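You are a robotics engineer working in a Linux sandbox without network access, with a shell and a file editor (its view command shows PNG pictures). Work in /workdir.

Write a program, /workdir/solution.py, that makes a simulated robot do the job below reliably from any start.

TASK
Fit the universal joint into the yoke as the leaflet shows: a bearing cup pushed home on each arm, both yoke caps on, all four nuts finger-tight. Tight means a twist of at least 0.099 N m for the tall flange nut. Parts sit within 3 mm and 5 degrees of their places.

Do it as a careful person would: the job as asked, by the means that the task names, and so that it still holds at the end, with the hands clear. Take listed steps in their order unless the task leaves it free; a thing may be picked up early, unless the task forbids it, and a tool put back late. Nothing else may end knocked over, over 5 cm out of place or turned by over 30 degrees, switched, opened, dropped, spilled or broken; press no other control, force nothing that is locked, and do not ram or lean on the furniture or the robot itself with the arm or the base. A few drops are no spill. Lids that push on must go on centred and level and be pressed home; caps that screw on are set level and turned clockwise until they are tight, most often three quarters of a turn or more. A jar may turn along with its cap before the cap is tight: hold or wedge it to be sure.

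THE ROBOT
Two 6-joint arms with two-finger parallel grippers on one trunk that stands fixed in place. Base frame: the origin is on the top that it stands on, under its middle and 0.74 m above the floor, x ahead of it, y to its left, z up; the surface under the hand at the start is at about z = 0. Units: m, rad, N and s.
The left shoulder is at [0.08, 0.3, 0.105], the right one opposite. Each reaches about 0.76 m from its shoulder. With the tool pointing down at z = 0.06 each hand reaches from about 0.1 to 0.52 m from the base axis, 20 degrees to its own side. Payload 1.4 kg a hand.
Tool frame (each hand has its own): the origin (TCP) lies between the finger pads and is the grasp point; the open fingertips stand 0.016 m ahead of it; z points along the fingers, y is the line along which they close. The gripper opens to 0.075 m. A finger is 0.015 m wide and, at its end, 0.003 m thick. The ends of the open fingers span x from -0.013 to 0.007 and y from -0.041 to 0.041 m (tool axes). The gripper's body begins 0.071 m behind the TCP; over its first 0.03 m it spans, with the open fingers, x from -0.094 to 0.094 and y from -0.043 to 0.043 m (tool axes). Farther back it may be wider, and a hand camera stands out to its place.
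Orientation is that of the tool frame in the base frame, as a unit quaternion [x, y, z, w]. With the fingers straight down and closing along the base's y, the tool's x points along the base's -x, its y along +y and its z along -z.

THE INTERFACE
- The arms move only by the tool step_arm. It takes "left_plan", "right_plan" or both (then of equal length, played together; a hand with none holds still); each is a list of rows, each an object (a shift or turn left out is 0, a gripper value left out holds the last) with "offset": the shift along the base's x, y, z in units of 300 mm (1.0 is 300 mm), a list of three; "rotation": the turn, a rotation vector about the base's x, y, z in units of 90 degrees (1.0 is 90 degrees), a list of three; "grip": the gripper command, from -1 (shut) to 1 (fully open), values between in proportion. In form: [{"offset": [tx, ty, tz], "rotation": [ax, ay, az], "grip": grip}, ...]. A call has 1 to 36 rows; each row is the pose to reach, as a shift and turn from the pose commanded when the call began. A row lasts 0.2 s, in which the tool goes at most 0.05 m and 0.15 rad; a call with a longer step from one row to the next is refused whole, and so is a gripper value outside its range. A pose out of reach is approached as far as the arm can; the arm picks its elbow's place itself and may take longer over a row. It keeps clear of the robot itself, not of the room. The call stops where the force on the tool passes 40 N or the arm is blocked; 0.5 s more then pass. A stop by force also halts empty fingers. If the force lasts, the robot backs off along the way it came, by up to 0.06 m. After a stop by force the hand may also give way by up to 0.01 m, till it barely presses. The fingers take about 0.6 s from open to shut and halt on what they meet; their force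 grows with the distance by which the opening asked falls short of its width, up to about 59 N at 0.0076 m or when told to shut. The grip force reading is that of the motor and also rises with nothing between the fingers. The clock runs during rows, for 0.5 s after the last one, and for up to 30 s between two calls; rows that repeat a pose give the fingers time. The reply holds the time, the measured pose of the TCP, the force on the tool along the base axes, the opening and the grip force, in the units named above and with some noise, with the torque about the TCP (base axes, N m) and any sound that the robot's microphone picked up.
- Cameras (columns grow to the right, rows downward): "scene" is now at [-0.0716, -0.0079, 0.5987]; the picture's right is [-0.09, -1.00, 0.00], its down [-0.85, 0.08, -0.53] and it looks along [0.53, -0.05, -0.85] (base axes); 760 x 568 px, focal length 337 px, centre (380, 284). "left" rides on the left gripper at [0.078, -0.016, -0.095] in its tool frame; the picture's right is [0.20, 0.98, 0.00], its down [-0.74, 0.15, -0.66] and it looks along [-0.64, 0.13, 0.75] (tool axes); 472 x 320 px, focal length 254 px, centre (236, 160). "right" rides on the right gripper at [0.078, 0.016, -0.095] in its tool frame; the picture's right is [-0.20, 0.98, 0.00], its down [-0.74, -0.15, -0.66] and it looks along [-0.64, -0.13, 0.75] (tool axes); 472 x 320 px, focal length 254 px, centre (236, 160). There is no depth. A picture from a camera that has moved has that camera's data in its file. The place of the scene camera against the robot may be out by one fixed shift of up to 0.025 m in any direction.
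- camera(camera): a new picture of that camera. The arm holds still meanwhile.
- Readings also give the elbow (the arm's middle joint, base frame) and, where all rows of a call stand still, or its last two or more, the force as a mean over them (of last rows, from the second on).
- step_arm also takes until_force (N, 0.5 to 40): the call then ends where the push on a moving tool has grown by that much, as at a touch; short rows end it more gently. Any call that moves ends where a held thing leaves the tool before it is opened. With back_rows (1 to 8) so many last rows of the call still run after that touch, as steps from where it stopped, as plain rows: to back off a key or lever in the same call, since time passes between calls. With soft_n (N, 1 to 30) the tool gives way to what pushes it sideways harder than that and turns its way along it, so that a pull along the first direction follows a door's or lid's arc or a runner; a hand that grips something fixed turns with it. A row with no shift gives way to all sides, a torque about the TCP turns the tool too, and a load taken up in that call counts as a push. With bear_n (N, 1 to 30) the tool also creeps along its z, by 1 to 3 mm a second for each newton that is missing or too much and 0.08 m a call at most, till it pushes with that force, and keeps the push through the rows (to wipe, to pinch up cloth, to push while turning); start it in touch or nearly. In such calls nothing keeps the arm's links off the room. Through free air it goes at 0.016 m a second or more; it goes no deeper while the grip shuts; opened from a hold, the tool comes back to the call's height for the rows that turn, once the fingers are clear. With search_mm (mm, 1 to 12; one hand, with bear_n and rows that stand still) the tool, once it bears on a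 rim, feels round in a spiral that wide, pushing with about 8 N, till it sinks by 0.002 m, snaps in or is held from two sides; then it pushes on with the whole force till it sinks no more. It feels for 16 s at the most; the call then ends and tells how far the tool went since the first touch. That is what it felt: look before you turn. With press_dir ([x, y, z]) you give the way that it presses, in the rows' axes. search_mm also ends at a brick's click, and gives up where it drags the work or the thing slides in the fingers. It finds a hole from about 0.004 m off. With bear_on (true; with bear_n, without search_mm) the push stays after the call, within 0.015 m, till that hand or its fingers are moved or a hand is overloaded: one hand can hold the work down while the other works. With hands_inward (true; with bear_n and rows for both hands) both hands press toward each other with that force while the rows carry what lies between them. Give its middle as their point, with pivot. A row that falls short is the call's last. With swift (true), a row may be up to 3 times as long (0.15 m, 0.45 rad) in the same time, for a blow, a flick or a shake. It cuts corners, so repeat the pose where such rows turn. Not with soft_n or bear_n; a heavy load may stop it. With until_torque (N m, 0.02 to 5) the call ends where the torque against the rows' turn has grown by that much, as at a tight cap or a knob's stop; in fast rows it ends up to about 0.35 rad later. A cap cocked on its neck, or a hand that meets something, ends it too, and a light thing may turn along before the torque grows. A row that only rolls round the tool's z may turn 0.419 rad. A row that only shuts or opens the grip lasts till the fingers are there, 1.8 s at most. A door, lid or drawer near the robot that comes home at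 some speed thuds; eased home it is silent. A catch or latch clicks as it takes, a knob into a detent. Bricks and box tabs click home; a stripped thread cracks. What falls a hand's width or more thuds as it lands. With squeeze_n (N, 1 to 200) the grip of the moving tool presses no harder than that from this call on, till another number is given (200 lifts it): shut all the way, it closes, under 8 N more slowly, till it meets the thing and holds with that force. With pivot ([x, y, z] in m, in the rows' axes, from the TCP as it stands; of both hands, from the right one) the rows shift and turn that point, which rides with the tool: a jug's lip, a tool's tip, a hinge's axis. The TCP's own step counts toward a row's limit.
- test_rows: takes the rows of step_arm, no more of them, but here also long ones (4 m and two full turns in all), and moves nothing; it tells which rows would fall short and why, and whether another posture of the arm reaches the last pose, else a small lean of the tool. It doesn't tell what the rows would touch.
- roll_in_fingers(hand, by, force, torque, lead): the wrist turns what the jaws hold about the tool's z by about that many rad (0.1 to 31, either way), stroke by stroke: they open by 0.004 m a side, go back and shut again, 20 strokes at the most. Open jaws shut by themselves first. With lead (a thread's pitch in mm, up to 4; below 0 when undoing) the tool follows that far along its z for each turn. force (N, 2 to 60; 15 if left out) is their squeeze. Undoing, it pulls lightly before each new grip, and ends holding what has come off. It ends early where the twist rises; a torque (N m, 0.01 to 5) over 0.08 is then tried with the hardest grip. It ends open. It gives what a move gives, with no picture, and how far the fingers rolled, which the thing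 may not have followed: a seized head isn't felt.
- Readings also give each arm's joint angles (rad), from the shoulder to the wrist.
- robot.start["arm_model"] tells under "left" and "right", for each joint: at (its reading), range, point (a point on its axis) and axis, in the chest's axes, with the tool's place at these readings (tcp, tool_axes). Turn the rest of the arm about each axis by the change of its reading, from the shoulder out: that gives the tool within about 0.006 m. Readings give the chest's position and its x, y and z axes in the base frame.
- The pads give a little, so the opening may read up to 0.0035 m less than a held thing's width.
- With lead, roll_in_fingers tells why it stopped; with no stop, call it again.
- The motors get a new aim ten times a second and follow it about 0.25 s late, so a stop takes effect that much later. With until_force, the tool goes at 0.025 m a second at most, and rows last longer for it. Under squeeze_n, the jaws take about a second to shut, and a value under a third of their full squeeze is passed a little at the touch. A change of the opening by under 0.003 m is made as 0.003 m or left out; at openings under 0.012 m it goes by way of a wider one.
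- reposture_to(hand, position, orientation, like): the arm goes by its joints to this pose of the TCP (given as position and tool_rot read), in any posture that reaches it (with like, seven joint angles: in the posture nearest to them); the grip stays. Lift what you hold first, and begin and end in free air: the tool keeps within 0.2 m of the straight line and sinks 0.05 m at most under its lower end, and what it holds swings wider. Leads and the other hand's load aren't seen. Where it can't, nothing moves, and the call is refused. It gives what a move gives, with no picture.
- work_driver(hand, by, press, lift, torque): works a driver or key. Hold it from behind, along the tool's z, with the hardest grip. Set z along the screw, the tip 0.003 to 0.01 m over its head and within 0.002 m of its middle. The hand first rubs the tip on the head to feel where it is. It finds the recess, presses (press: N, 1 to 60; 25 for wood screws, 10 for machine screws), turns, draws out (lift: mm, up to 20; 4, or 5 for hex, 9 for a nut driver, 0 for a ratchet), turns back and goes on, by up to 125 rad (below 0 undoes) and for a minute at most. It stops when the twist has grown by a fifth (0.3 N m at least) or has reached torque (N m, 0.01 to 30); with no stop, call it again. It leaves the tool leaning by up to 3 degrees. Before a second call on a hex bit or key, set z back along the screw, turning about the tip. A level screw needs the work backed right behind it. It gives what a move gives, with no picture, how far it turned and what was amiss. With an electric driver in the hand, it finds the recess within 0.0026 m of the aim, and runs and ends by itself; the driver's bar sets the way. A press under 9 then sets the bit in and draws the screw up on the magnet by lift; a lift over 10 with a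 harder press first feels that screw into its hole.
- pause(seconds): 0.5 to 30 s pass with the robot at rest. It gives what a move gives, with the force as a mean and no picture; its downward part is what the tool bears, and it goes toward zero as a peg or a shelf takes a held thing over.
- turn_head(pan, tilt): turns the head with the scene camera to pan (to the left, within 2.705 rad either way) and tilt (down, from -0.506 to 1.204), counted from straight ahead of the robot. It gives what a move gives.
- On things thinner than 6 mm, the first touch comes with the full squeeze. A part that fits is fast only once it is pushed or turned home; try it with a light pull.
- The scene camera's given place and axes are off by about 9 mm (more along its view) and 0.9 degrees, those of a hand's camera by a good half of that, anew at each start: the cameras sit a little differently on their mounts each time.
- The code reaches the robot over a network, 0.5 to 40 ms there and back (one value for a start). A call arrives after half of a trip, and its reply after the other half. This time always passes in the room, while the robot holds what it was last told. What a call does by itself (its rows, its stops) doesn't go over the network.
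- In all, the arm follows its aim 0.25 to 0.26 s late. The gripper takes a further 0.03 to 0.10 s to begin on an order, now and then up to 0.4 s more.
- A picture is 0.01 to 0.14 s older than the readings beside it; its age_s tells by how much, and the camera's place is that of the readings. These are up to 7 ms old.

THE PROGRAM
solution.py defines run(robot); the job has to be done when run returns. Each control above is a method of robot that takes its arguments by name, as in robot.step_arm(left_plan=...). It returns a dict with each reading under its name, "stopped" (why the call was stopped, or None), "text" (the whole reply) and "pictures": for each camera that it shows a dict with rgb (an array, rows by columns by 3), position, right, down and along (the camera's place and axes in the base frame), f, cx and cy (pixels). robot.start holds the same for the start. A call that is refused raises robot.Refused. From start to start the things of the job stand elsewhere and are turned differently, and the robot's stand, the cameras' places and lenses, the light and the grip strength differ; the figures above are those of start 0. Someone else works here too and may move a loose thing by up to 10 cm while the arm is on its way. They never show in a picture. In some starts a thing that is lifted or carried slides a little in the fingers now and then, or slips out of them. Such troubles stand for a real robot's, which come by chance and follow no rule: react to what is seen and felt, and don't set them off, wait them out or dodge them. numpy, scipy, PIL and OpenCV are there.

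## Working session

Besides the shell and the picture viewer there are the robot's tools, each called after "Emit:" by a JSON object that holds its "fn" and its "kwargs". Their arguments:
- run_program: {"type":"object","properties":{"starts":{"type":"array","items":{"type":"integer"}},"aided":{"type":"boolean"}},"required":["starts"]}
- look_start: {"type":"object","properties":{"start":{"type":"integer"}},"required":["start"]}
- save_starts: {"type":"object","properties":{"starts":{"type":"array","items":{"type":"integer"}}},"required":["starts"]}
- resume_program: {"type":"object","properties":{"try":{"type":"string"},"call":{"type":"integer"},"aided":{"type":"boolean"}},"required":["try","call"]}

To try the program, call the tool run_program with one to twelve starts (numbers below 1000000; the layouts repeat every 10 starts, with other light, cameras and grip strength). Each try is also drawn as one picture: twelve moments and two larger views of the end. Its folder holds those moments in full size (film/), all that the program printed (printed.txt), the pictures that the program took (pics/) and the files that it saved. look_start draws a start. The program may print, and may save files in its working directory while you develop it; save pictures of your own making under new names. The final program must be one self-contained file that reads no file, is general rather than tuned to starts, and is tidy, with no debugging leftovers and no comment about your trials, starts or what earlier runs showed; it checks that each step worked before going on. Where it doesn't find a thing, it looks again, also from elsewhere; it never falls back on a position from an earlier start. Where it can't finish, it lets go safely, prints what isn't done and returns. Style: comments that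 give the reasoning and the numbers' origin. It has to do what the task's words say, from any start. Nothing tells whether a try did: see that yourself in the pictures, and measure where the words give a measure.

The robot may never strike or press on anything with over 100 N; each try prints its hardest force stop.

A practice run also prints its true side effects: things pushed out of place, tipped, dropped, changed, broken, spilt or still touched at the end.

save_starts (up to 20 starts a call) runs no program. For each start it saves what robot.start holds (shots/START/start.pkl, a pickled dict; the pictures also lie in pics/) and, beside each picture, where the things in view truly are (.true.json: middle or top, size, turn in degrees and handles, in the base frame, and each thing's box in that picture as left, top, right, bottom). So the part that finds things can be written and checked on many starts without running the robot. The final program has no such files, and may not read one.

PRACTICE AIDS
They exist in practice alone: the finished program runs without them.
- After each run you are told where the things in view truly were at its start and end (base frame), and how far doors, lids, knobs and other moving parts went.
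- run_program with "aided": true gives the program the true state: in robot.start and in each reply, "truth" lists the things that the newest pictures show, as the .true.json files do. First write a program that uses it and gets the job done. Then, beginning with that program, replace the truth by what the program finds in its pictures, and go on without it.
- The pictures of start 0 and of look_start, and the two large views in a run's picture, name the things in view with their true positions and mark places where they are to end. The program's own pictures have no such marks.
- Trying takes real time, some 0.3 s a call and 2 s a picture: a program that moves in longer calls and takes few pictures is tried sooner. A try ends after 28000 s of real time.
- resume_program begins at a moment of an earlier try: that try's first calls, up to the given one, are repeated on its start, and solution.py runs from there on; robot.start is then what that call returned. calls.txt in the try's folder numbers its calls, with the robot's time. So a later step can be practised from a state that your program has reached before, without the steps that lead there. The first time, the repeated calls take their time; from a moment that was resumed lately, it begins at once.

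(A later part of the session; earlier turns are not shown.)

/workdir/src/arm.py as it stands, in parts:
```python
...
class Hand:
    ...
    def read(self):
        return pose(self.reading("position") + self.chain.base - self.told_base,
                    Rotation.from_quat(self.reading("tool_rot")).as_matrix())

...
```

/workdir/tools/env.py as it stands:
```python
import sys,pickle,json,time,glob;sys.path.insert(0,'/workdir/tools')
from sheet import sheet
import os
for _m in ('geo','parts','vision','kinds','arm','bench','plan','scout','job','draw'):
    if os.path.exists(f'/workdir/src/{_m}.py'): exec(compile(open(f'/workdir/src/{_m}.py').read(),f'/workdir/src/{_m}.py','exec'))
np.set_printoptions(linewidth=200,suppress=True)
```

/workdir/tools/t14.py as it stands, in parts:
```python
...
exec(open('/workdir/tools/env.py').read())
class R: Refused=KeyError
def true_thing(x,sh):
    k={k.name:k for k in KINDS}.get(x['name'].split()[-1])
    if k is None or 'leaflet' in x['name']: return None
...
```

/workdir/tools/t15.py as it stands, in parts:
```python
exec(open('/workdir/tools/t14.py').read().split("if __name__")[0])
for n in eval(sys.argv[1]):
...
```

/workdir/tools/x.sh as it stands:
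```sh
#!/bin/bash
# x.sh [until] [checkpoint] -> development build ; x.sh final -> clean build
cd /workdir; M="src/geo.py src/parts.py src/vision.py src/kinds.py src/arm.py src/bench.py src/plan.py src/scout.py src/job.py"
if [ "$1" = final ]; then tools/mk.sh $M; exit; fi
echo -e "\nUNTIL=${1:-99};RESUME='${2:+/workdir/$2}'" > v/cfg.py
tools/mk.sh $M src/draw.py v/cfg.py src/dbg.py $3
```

```bash
cd /workdir && python3 - <<'EOF'
s=open('tools/t14.py').read()
s=s.replace("class R: Refused=KeyError","class R:\n    Refused=KeyError\n    def step_arm(s,**k): return dict(stopped=None,text='')")
open('tools/t14.py','w').write(s)
EOF
export OMP_NUM_THREADS=1 OPENBLAS_NUM_THREADS=1; (timeout 550 python3 tools/t14.py '(0,1,2,3,4)' > v/t14a.txt 2>&1 &); timeout 550 python3 tools/t14.py '(5,6,7,8,9)' > v/t14b.txt 2>&1; sleep 10; cat v/t14a.txt v/t14b.txt | cut -c1-220
```

```text
== start 0
spider                       [280 15 12] direct [0.3 0.3] | r 0.4 w34 lean40 seat 0.3 short 0 lean40 0.2s
cup of the first saddle      [309 -256 22] direct [1.6 1.8] | r 3.2 w27 lean40 seat 1.5 short 9 lean40 3.0s
cup of the second saddle     [355 -288 22] direct [1.6 1.6] | r 3.3 w27 lean40 seat 1.5 short 9 lean40 3.0s
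cup of the first free arm    [400 -321 22] direct [0.5 0.4] | r 1.4 w27 lean10 seat 0.5 short 0 lean10 2.2s
cup of the second free arm   [445 -354 22] direct [0.8 1.8] | r 1.4 w27 lean10 seat 0.7 short 0 lean10 2.1s
first cap                    [212 98 10] direct [0.3 0.3] | r 0.5 w16 lean30 seat 0.3 short 0 lean30 0.5s
second cap                   [170 168 10] direct [0.3 0.3] | l 1.1 w16 lean10 seat 0.9 short 0 lean10 0.6s
first nut                    [154 -135 7] direct [0.3 0.3] NO PICK strokes 0.5/210 inf/45 0.8s
second nut                   [380 -36 7] direct [0.3 0.3] | r 0.7 w13 lean20 seat 0.3 short 0 lean20 strokes 0.6/195 inf/45 0.5s
third nut                    [404 -224 7] direct [0.3 0.3] | r 0.7 w13 lean10 seat 0.3 short 0 lean10 strokes 0.5/210 inf/45 0.4s
fourth nut                   [323 -369 15] direct [0.3 0.3] | r 0.7 w13 lean10 seat 0.3 short 0 lean10 strokes 0.6/195 inf/45 0.5s
== start 1
spider                       [202 48 12] direct [0.3 0.3] | l 0.5 w34 lean40 seat 0.3 short 0 lean40 0.2s
cup of the first saddle      [347 -168 22] direct [1.6 1.8] | r 5.8 w27 lean0 stop 5.0 [268 -328 14] | r 2.3 w27 lean40 seat 1.3 short 9 lean40 7.3s
cup of the second saddle     [383 -211 22] direct [1.6 1.6] | r 5.9 w27 lean0 stop 5.0 [268 -328 14] | r 2.3 w27 lean40 seat 1.4 short 9 lean40 7.2s
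cup of the first free arm    [419 -254 22] direct [0.5 0.4] | r 4.3 w27 lean0 stop 3.8 [124 56 14] | r 1.1 w27 lean0 seat 0.6 short 3 lean0 7.2s
cup of the second free arm   [455 -297 22] direct [0.8 1.8] | r 1.4 w27 lean10 seat 0.7 short 0 lean10 2.0s
first cap                    [94 -162 10] direct [0.3 0.3] | r 0.7 w16 lean0 seat 0.4 short 0 lean0 0.5s
second cap                   [104 9 10] direct [0.3 0.3] | r 0.5 w16 lean30 seat 0.3 short 0 lean30 0.7s
first nut                    [171 -204 7] direct [0.3 0.3] | r 0.7 w13 lean10 seat 0.3 short 0 lean10 strokes 0.5/210 inf/45 0.5s
second nut                   [293 -401 7] direct [0.3 0.3] | r 0.7 w13 lean10 seat 0.3 short 0 lean10 strokes 0.6/195 inf/45 0.4s
third nut                    [580 -262 7] direct [0.3 0.3] | r 0.7 w13 lean30 seat 0.3 short 0 lean30 strokes 0.5/210 inf/45 0.3s
the fourth nut none
== start 2
spider                       [159 13 12] direct [0.3 0.3] | l 0.5 w34 lean40 seat 0.3 short 0 lean40 0.2s
cup of the first saddle      [230 -263 22] direct [1.4 1.8] | r 5.7 w27 lean0 stop 5.1 [316 -232 14] | r 2.4 w27 lean30 seat 1.1 short 9 lean30 7.5s
cup of the second saddle     [226 -319 22] direct [1.7 1.6] | r 6.0 w27 lean10 stop 5.0 [124 -88 14] | r 2.3 w27 lean10 seat 1.4 short 9 lean10 6.2s
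cup of the first free arm    [222 -375 22] direct [0.6 1.1] | r 4.4 w27 lean0 stop 3.5 [316 -280 14] | r 0.8 w27 lean10 seat 0.5 short 0 lean10 5.5s
the cup of the second free arm none
first cap                    [364 55 10] direct [0.3 0.3] | r 0.5 w16 lean30 seat 0.3 short 0 lean30 0.5s
second cap                   [153 170 10] direct [0.3 0.3] | l 0.6 w16 lean30 seat 0.3 short 0 lean30 0.6s
first nut                    [332 -79 17] direct [0.3 0.3] | r 0.8 w13 lean10 seat 0.3 short 0 lean10 strokes 0.5/225 inf/45 0.6s
second nut                   [368 -98 7] direct [0.3 0.3] | r 0.7 w13 lean10 seat 0.3 short 0 lean10 strokes 0.5/210 inf/45 0.6s
third nut                    [264 -190 7] direct [0.3 0.3] | r 0.7 w13 lean10 seat 0.3 short 0 lean10 strokes 0.5/225 inf/45 0.5s
fourth nut                   [285 -373 7] direct [0.3 0.3] | r 0.7 w13 lean10 seat 0.3 short 0 lean10 strokes 0.6/210 inf/45 0.4s
== start 3
spider                       [177 -341 12] direct [0.3 0.3] | r 2.6 w16 lean0 seat 0.3 short 0 lean0 0.2s
cup of the first saddle      [355 -302 22] direct [1.7 inf] | r 3.8 w27 lean40 seat 1.8 short 9 lean40 2.8s
cup of the second saddle     [394 -342 22] direct [1.6 1.6] | r 3.2 w27 lean40 seat 1.4 short 9 lean40 2.7s
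cup of the first free arm    [433 -382 22] direct [0.5 0.4] | r 1.6 w27 lean10 seat 0.4 short 0 lean10 2.1s
cup of the second free arm   [472 -422 22] direct [1.7 inf] | r 2.3 w27 lean0 seat 1.6 short 6 lean0 2.0s
first cap                    [298 -70 10] direct [0.3 0.3] | r 0.5 w16 lean30 seat 0.3 short 0 lean30 0.5s
second cap                   [20 165 10] direct [0.3 0.3] | l 3.8 w16 lean10 stop 3.2 [172 56 9] | r 0.5 w16 lean20 seat 0.3 short 0 lean20 1.6s
first nut                    [202 -39 7] direct [0.3 0.3] | r 0.7 w13 lean10 seat 0.3 short 0 lean10 strokes 0.5/225 inf/45 0.5s
second nut                   [383 -163 7] direct [0.3 0.3] | r 0.7 w13 lean10 seat 0.4 short 0 lean10 strokes 0.6/210 inf/45 0.4s
third nut                    [294 -435 7] direct [0.3 0.3] | r 0.7 w13 lean10 seat 0.3 short 0 lean10 strokes 0.5/225 inf/45 0.4s
fourth nut                   [532 -300 7] direct [0.3 0.3] | r 0.7 w13 lean20 seat 0.3 short 0 lean20 strokes 0.5/210 inf/45 0.4s
== start 4
spider                       [177 185 12] direct [0.3 0.3] | l 0.6 w34 lean40 seat 0.3 short 0 lean40 0.2s
cup of the first saddle      [265 -192 22] direct [1.6 1.8] | r 3.7 w27 lean50 seat 0.9 short 9 lean50 2.7s
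cup of the second saddle     [265 -248 22] direct [1.7 1.6] | r 5.9 w27 lean0 stop 5.0 [172 -88 14] | r 2.3 w27 lean10 seat 1.4 short 9 lean10 6.2s
cup of the first free arm    [265 -304 22] direct [0.6 0.8] | r 4.5 w27 lean0 stop 3.6 [172 -88 14] | r 0.9 w27 lean0 seat 0.6 short 3 lean0 6.2s
cup of the second free arm   [264 -360 22] direct [0.4 0.4] | r 1.4 w27 lean10 seat 0.8 short 0 lean10 2.7s
first cap                    [224 89 10] direct [0.3 0.3] | r 0.5 w16 lean30 seat 0.3 short 0 lean30 0.6s
second cap                   [415 271 10] direct [0.3 0.3] | l 0.5 w16 lean30 seat 0.3 short 0 lean30 0.5s
first nut                    [163 -43 7] direct [0.3 0.3] | r 0.7 w13 lean10 seat 0.3 short 0 lean10 strokes 0.5/210 inf/45 0.5s
second nut                   [391 7 7] direct [0.3 0.3] | r 0.7 w13 lean20 seat 0.3 short 0 lean20 strokes 0.6/210 0.6/195 0.6s
third nut                    [367 -194 7] direct [0.3 0.3] | r 0.7 w13 lean20 seat 0.3 short 0 lean20 strokes 0.5/210 inf/45 0.5s
fourth nut                   [144 -438 7] direct [0.3 0.3] | r 0.7 w13 lean20 seat 0.3 short 0 lean20 strokes 0.7/210 1.5/75 0.5s
== start 5
spider                       [328 187 12] direct [0.3 0.3] | l 0.6 w34 lean40 seat 0.3 short 0 lean40 0.2s
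cup of the first saddle      [310 -219 22] direct [1.6 1.8] | r 3.7 w27 lean50 seat 0.9 short 9 lean50 2.5s
cup of the second saddle     [316 -274 22] direct [1.7 1.6] | r 5.9 w27 lean0 stop 5.0 [172 -184 14] | r 2.3 w27 lean10 seat 1.4 short 9 lean10 5.9s
cup of the first free arm    [323 -330 22] direct [0.6 0.8] | r 4.5 w27 lean0 stop 3.6 [172 -184 13] | r 0.9 w27 lean0 seat 0.6 short 3 lean0 6.5s
cup of the second free arm   [329 -386 22] direct [0.4 0.4] | r 1.4 w27 lean10 seat 0.8 short 0 lean10 2.6s
first cap                    [450 -64 10] direct [0.3 0.3] | r 0.5 w16 lean30 seat 0.3 short 0 lean30 0.5s
second cap                   [179 299 10] direct [0.3 0.3] | l 0.8 w16 lean20 seat 0.5 short 0 lean20 0.5s
first nut                    [189 -116 7] direct [0.3 0.3] | r 0.7 w13 lean10 seat 0.3 short 0 lean10 strokes 0.5/210 inf/45 0.5s
second nut                   [386 -157 7] direct [0.3 0.3] | r 0.7 w13 lean20 seat 0.3 short 0 lean20 strokes 0.6/210 0.6/195 0.5s
third nut                    [276 -238 15] direct [0.3 0.3] | r 0.7 w13 lean10 seat 0.3 short 0 lean10 strokes 0.5/210 inf/45 0.5s
fourth nut                   [174 -260 7] direct [0.3 0.3] | r 0.8 w13 lean10 seat 0.4 short 0 lean10 strokes 0.6/210 1.5/75 0.5s
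== start 6
spider                       [360 -14 12] direct [0.4 0.3] | l 0.5 w34 lean40 seat 0.3 short 0 lean40 0.2s
cup of the first saddle      [310 -358 22] direct [1.5 inf] | r 3.9 w27 lean40 seat 1.4 short 9 lean40 2.5s
cup of the second saddle     [312 -414 22] direct [1.7 1.6] | r 5.9 w27 lean0 stop 5.0 [220 -40 14] | r 2.3 w27 lean0 seat 1.4 short 9 lean0 6.6s
cup of the first free arm    [313 -470 22] direct [0.5 1.5] | r 4.4 w27 lean0 stop 3.4 [172 -40 13] | r 0.7 w27 lean10 seat 0.4 short 0 lean10 6.7s
cup of the second free arm   [315 -526 22] direct [0.5 1.2] | r 1.4 w27 lean10 seat 0.8 short 0 lean10 2.3s
first cap                    [120 -99 10] direct [0.3 0.7] | r 0.5 w16 lean20 seat 0.3 short 0 lean20 0.4s
second cap                   [85 123 10] direct [0.3 0.4] | r 1.4 w66 lean20 seat 0.3 short 0 lean20 0.6s
first nut                    [328 -285 7] direct [0.3 0.3] | r 0.7 w13 lean10 seat 0.3 short 0 lean10 strokes 0.6/180 inf/45 0.4s
second nut                   [368 -228 7] direct [0.3 0.3] | r 0.7 w13 lean10 seat 0.3 short 0 lean10 strokes 0.5/225 inf/45 0.6s
third nut                    [276 -349 15] direct [0.3 0.3] | r 0.7 w13 lean10 seat 0.4 short 0 lean10 strokes 0.6/225 inf/45 0.4s
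fourth nut                   [-24 -470 7] direct [0.3 0.3] | r 0.7 w13 lean10 seat 0.3 short 0 lean10 strokes 0.5/225 inf/45 0.4s
== start 7
spider                       [189 252 12] direct [0.3 0.3] | l 2.7 w16 lean10 seat 0.4 short 0 lean10 0.2s
cup of the first saddle      [219 -216 22] direct [1.6 1.8] | r 5.9 w27 lean0 stop 5.1 [364 -184 14] | r 2.4 w27 lean40 seat 1.4 short 9 lean40 6.2s
cup of the second saddle     [214 -272 22] direct [1.7 1.6] | r 6.0 w27 lean10 stop 5.0 [220 -136 14] | r 2.3 w27 lean10 seat 1.4 short 9 lean10 5.8s
cup of the first free arm    [210 -328 22] direct [0.6 0.8] | r 4.6 w27 lean10 stop 3.6 [124 -88 14] | r 0.9 w27 lean0 seat 0.6 short 3 lean0 5.6s
the cup of the second free arm none
first cap                    [422 251 10] direct [0.3 0.3] | l 0.5 w16 lean40 seat 0.3 short 0 lean40 0.5s
second cap                   [335 384 10] direct [0.3 0.3] | l 0.5 w16 lean30 seat 0.3 short 0 lean30 0.5s
first nut                    [298 -147 7] direct [0.3 0.3] | r 0.7 w13 lean10 seat 0.3 short 0 lean10 strokes 0.5/210 inf/45 0.5s
second nut                   [91 17 7] direct [0.3 0.3] | r 0.7 w13 lean20 seat 0.3 short 0 lean20 strokes 0.6/210 0.6/195 0.5s
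third nut                    [276 -221 7] direct [0.3 0.3] | r 0.7 w13 lean10 seat 0.3 short 0 lean10 strokes 0.5/210 inf/45 0.5s
fourth nut                   [153 -217 15] direct [0.3 0.3] | r 0.8 w13 lean10 seat 0.4 short 0 lean10 strokes 0.6/210 1.5/75 0.5s
== start 8
spider                       [414 -37 12] direct [0.3 0.3] | l 0.5 w34 lean40 seat 0.3 short 0 lean40 0.2s
cup of the first saddle      [323 -246 22] direct [1.6 1.8] | r 3.7 w27 lean50 seat 0.9 short 9 lean50 2.4s
cup of the second saddle     [322 -302 22] direct [1.7 1.6] | r 5.9 w27 lean0 stop 5.0 [172 -136 14] | r 2.3 w27 lean10 seat 1.4 short 9 lean10 5.9s
cup of the first free arm    [322 -358 22] direct [0.6 0.8] | r 4.5 w27 lean0 stop 3.6 [172 -136 13] | r 0.9 w27 lean0 seat 0.6 short 3 lean0 7.3s
cup of the second free arm   [321 -414 22] direct [0.4 0.4] | r 1.4 w27 lean10 seat 0.8 short 0 lean10 2.6s
first cap                    [425 111 10] direct [0.3 0.3] | l 0.6 w16 lean30 seat 0.3 short 0 lean30 0.6s
second cap                   [405 232 10] direct [0.3 0.3] | l 0.5 w16 lean30 seat 0.3 short 0 lean30 0.5s
first nut                    [190 -85 7] direct [0.3 0.3] | r 0.7 w13 lean20 seat 0.3 short 0 lean20 strokes 0.5/210 inf/45 0.5s
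second nut                   [121 -55 7] direct [0.3 0.3] | l 0.7 w13 lean20 seat 0.3 short 0 lean20 strokes 0.6/210 0.6/195 0.6s
third nut                    [418 -190 7] direct [0.3 0.3] | r 0.7 w13 lean20 seat 0.3 short 0 lean20 strokes 0.5/210 inf/45 0.4s
fourth nut                   [136 -241 7] direct [0.3 0.3] | r 0.9 w13 lean20 seat 0.4 short 0 lean20 strokes 0.7/210 1.5/75 0.5s
== start 9
spider                       [337 -49 12] direct [0.3 0.3] | l 0.5 w34 lean40 seat 0.3 short 0 lean40 0.2s
cup of the first saddle      [285 -300 22] direct [1.4 inf] | r 3.8 w27 lean50 seat 0.9 short 9 lean50 2.6s
cup of the second saddle     [289 -356 22] direct [1.7 1.6] | r 5.9 w27 lean0 stop 5.9 [220 -40 14] | r 2.3 w27 lean0 seat 1.4 short 9 lean0 7.3s
cup of the first free arm    [294 -412 22] direct [0.5 1.5] | r 4.4 w27 lean0 stop 3.6 [124 -88 13] | r 0.9 w27 lean0 seat 0.5 short 3 lean0 5.8s
the cup of the second free arm none
first cap                    [389 40 10] direct [0.3 0.3] | r 0.5 w16 lean30 seat 0.3 short 0 lean30 0.5s
second cap                   [162 165 10] direct [0.3 0.3] | r 0.5 w16 lean40 seat 0.3 short 0 lean40 0.6s
first nut                    [179 -212 7] direct [0.3 0.3] | r 0.7 w13 lean0 seat 0.3 short 0 lean0 strokes 0.6/180 inf/45 0.5s
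second nut                   [332 -232 7] direct [0.3 0.3] | r 0.7 w13 lean10 seat 0.3 short 0 lean10 strokes 0.5/210 inf/45 0.5s
third nut                    [112 -175 7] direct [0.3 0.3] | r 0.7 w13 lean0 seat 0.3 short 0 lean0 strokes 0.5/225 inf/45 0.5s
the fourth nut none
```

```bash
cd /workdir && tools/x.sh
```

```text
(no output)
```

Emit:
{"fn": "run_program", "kwargs": {"starts": [19,14], "aided": true}}

```text
start 19: the program ran to its end; ended at 2722 s after 1567 calls; force stops 0; side effects: none; picture: runs/033_start19/film.png
truly, at the start (base frame, m): new joint spider middle [0.357, -0.038, 0.012], turned 80.0 degrees; bearing cup middle [0.305, -0.289, 0.022], turned -86.0 degrees; bearing cup middle [0.309, -0.345, 0.022], turned -86.0 degrees; bearing cup middle [0.314, -0.401, 0.022], turned -86.0 degrees; yoke cap middle [0.409, 0.051, 0.01], turned 40.0 degrees; yoke cap middle [0.182, 0.176, 0.01], turned 135.0 degrees; tall flange nut middle [0.199, -0.201, 0.007], turned -51.0 degrees; tall flange nut middle [0.132, -0.164, 0.007], turned 67.0 degrees; tall flange nut middle [0.352, -0.221, 0.007], turned -88.0 degrees; joint parts board middle [0.28, -0.376, 0.008], turned -86.0 degrees; universal joint leaflet middle [0.589, -0.161, 0.133], turned -83.0 degrees; scrap tray middle [0.275, -0.61, 0.015], turned -90.0 degrees
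truly, at the end (base frame, m): new joint spider middle [0.275, -0.145, 0.066], turned 90.0 degrees; bearing cup middle [0.275, -0.113, 0.066], turned -180.0 degrees; bearing cup middle [0.308, -0.145, 0.066], turned 90.0 degrees; bearing cup middle [0.243, -0.146, 0.066], turned -90.0 degrees; bearing cup middle [0.275, -0.179, 0.066], turned 0.0 degrees; yoke cap middle [0.276, -0.178, 0.076], turned 0.0 degrees; yoke cap middle [0.275, -0.112, 0.076], turned 1.0 degrees; tall flange nut middle [0.298, -0.178, 0.092], turned -134.0 degrees; tall flange nut middle [0.298, -0.112, 0.092], turned -68.0 degrees; tall flange nut middle [0.252, -0.112, 0.092], turned 33.0 degrees; tall flange nut middle [0.252, -0.178, 0.092], turned -75.0 degrees; scrap tray middle [0.275, -0.61, 0.015], turned -90.0 degrees; joint parts board middle [0.28, -0.375, 0.008], turned -86.0 degrees; brown float middle [0.325, -0.74, 0.01], turned -90.0 degrees; new float middle [0.235, -0.74, 0.01], turned -90.0 degrees
Working on the second cap: the second cap does not go in.
Working on the first nut: the first nut does not go down.
Working on the third nut: the third nut does not go down.
Working on the third nut: the third nut does not go down.
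Working on the fourth nut: the yoke does not show from here.
Working on the fourth nut: the yoke does not show from here.
Working on the fourth nut: the fourth nut does not go down.
Working on the fourth nut: a straight move is out of reach.
Working on the fourth nut: the fourth nut does not go down.
The joint is fitted and the nuts are tight.

start 14: the program ran to its end; ended at 2727 s after 1596 calls; force stops 5, the hardest at 95 N; side effects: none; picture: runs/033_start14/film.png
truly, at the start (base frame, m): new joint spider middle [0.175, 0.176, 0.012], turned -137.0 degrees; bearing cup middle [0.263, -0.201, 0.022], turned -90.0 degrees; bearing cup middle [0.263, -0.257, 0.022], turned -90.0 degrees; bearing cup middle [0.263, -0.313, 0.022], turned -90.0 degrees; bearing cup middle [0.262, -0.369, 0.022], turned -90.0 degrees; yoke cap middle [0.222, 0.08, 0.01], turned 173.0 degrees; yoke cap middle [0.413, 0.262, 0.01], turned -24.0 degrees; tall flange nut middle [0.142, -0.447, 0.007], turned -141.0 degrees; tall flange nut middle [0.365, -0.203, 0.007], turned 70.0 degrees; tall flange nut middle [0.389, -0.002, 0.007], turned 126.0 degrees; tall flange nut middle [0.161, -0.052, 0.007], turned 172.0 degrees; joint parts board middle [0.231, -0.285, 0.008], turned -90.0 degrees; universal joint leaflet middle [0.535, -0.06, 0.133], turned -90.0 degrees; scrap tray middle [0.275, -0.51, 0.015], turned -90.0 degrees; brown float middle [0.325, -0.64, 0.01], turned -90.0 degrees; new float middle [0.235, -0.64, 0.01], turned -90.0 degrees
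truly, at the end (base frame, m): new joint spider middle [0.275, -0.046, 0.066], turned -180.0 degrees; bearing cup middle [0.308, -0.046, 0.066], turned 90.0 degrees; bearing cup middle [0.275, -0.013, 0.066], turned -180.0 degrees; bearing cup middle [0.275, -0.079, 0.066], turned 0.0 degrees; bearing cup middle [0.243, -0.046, 0.066], turned -90.0 degrees; yoke cap middle [0.275, -0.013, 0.076], turned 180.0 degrees; yoke cap middle [0.275, -0.078, 0.076], turned 0.0 degrees; tall flange nut middle [0.298, -0.012, 0.092], turned -14.0 degrees; tall flange nut middle [0.298, -0.078, 0.092], turned -114.0 degrees; tall flange nut middle [0.252, -0.078, 0.092], turned 24.0 degrees; tall flange nut middle [0.252, -0.012, 0.092], turned -138.0 degrees; joint parts board middle [0.231, -0.285, 0.008], turned -90.0 degrees; scrap tray middle [0.275, -0.51, 0.015], turned -90.0 degrees; brown float middle [0.325, -0.64, 0.01], turned -90.0 degrees; universal joint leaflet middle [0.535, -0.06, 0.133], turned -90.0 degrees; new float middle [0.235, -0.64, 0.01], turned -90.0 degrees
Working on the first cap: the cap is no longer where it was.
Working on the first nut: the first nut does not go down.
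Working on the first nut: the first nut does not go down.
Working on the second nut: the second nut does not go down.
Working on the second nut: the second nut does not go down.
Working on the second nut: the second nut does not go down.
Working on the second nut: the second nut does not go down.
Working on the second nut: the second nut does not go down.
Working on the third nut: the third nut does not go down.
Working on the third nut: the third nut does not go down.
Working on the fourth nut: the yoke does not show from here.
Working on the fourth nut: the yoke does not show from here.
Working on the fourth nut: the fourth nut does not go down.
Working on the fourth nut: the fourth nut does not go down.
Working on the fourth nut: the fourth nut does not go down.
The joint is fitted and the nuts are tight.
```

```bash
cd /workdir; tail -1 runs/033_start19/log.txt runs/033_start14/log.txt; cd runs/033_start14; grep -n "step_arm.*force\|blocked" log.txt | cut -c1-260 | head -30; grep "^\[[0-9]*\] > achieve" log.txt
```

```text
1687:[744]     step_arm stopped in row 7 (left hand): the force on the tool passed its limit at 40 N (the readings are from after the stop); the commanded pose is now the measured one ['left hand out of reach, approached as far as the arm can: row 6 (row 6: jo
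1689:[745]     step_arm stopped in row 1 (left hand): the force on the tool passed its limit at 40 N (the readings are from after the stop); the commanded pose is now the measured one ['stops so far: 2, the hardest at 40 N', 'stopped in row 1 (left hand): the 
3289:[1420]     step_arm stopped in row 5 (left hand): the force on the tool passed its limit at 95 N (the readings are from after the stop); the commanded pose is now the measured one ['stops so far: 3, the hardest at 95 N', 'stopped in row 5 (left hand): the
3291:[1421]     step_arm stopped in row 1 (left hand): the force on the tool passed its limit at 40 N (the readings are from after the stop); the commanded pose is now the measured one ['stops so far: 4, the hardest at 95 N', 'stopped in row 1 (left hand): the
3325:[1438]     step_arm stopped in row 5 (left hand): the force on the tool passed its limit at 64 N (the readings are from after the stop); the commanded pose is now the measured one ['stops so far: 5, the hardest at 95 N', 'stopped in row 5 (left hand): the
[5] > achieve the spider t=8.2 real=10
[53] > achieve the cup of the first saddle t=100.3 real=92
[138] > achieve the cup of the second saddle t=273.9 real=254
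[209] > achieve the cup of the first free arm t=395.3 real=372
[276] > achieve the cup of the second free arm t=528.2 real=510
[333] > achieve the cup of the first saddle t=625.0 real=609
[335] > achieve the cup of the second saddle t=627.3 real=612
[337] > achieve the cup of the first free arm t=629.5 real=614
[339] > achieve the first cap t=632.0 real=617
[410] > achieve the second cap t=746.6 real=729
[447] > achieve the first nut t=807.2 real=792
[662] > achieve the second nut t=1149.3 real=1120
[1047] > achieve the third nut t=1801.4 real=1704
[1266] > achieve the fourth nut t=2190.3 real=2058
[1588] > achieve the cup of the first free arm t=2708.7 real=2663
[1593] > achieve the cup of the second free arm t=2719.2 real=2677tail: option used in invalid context -- 1
```

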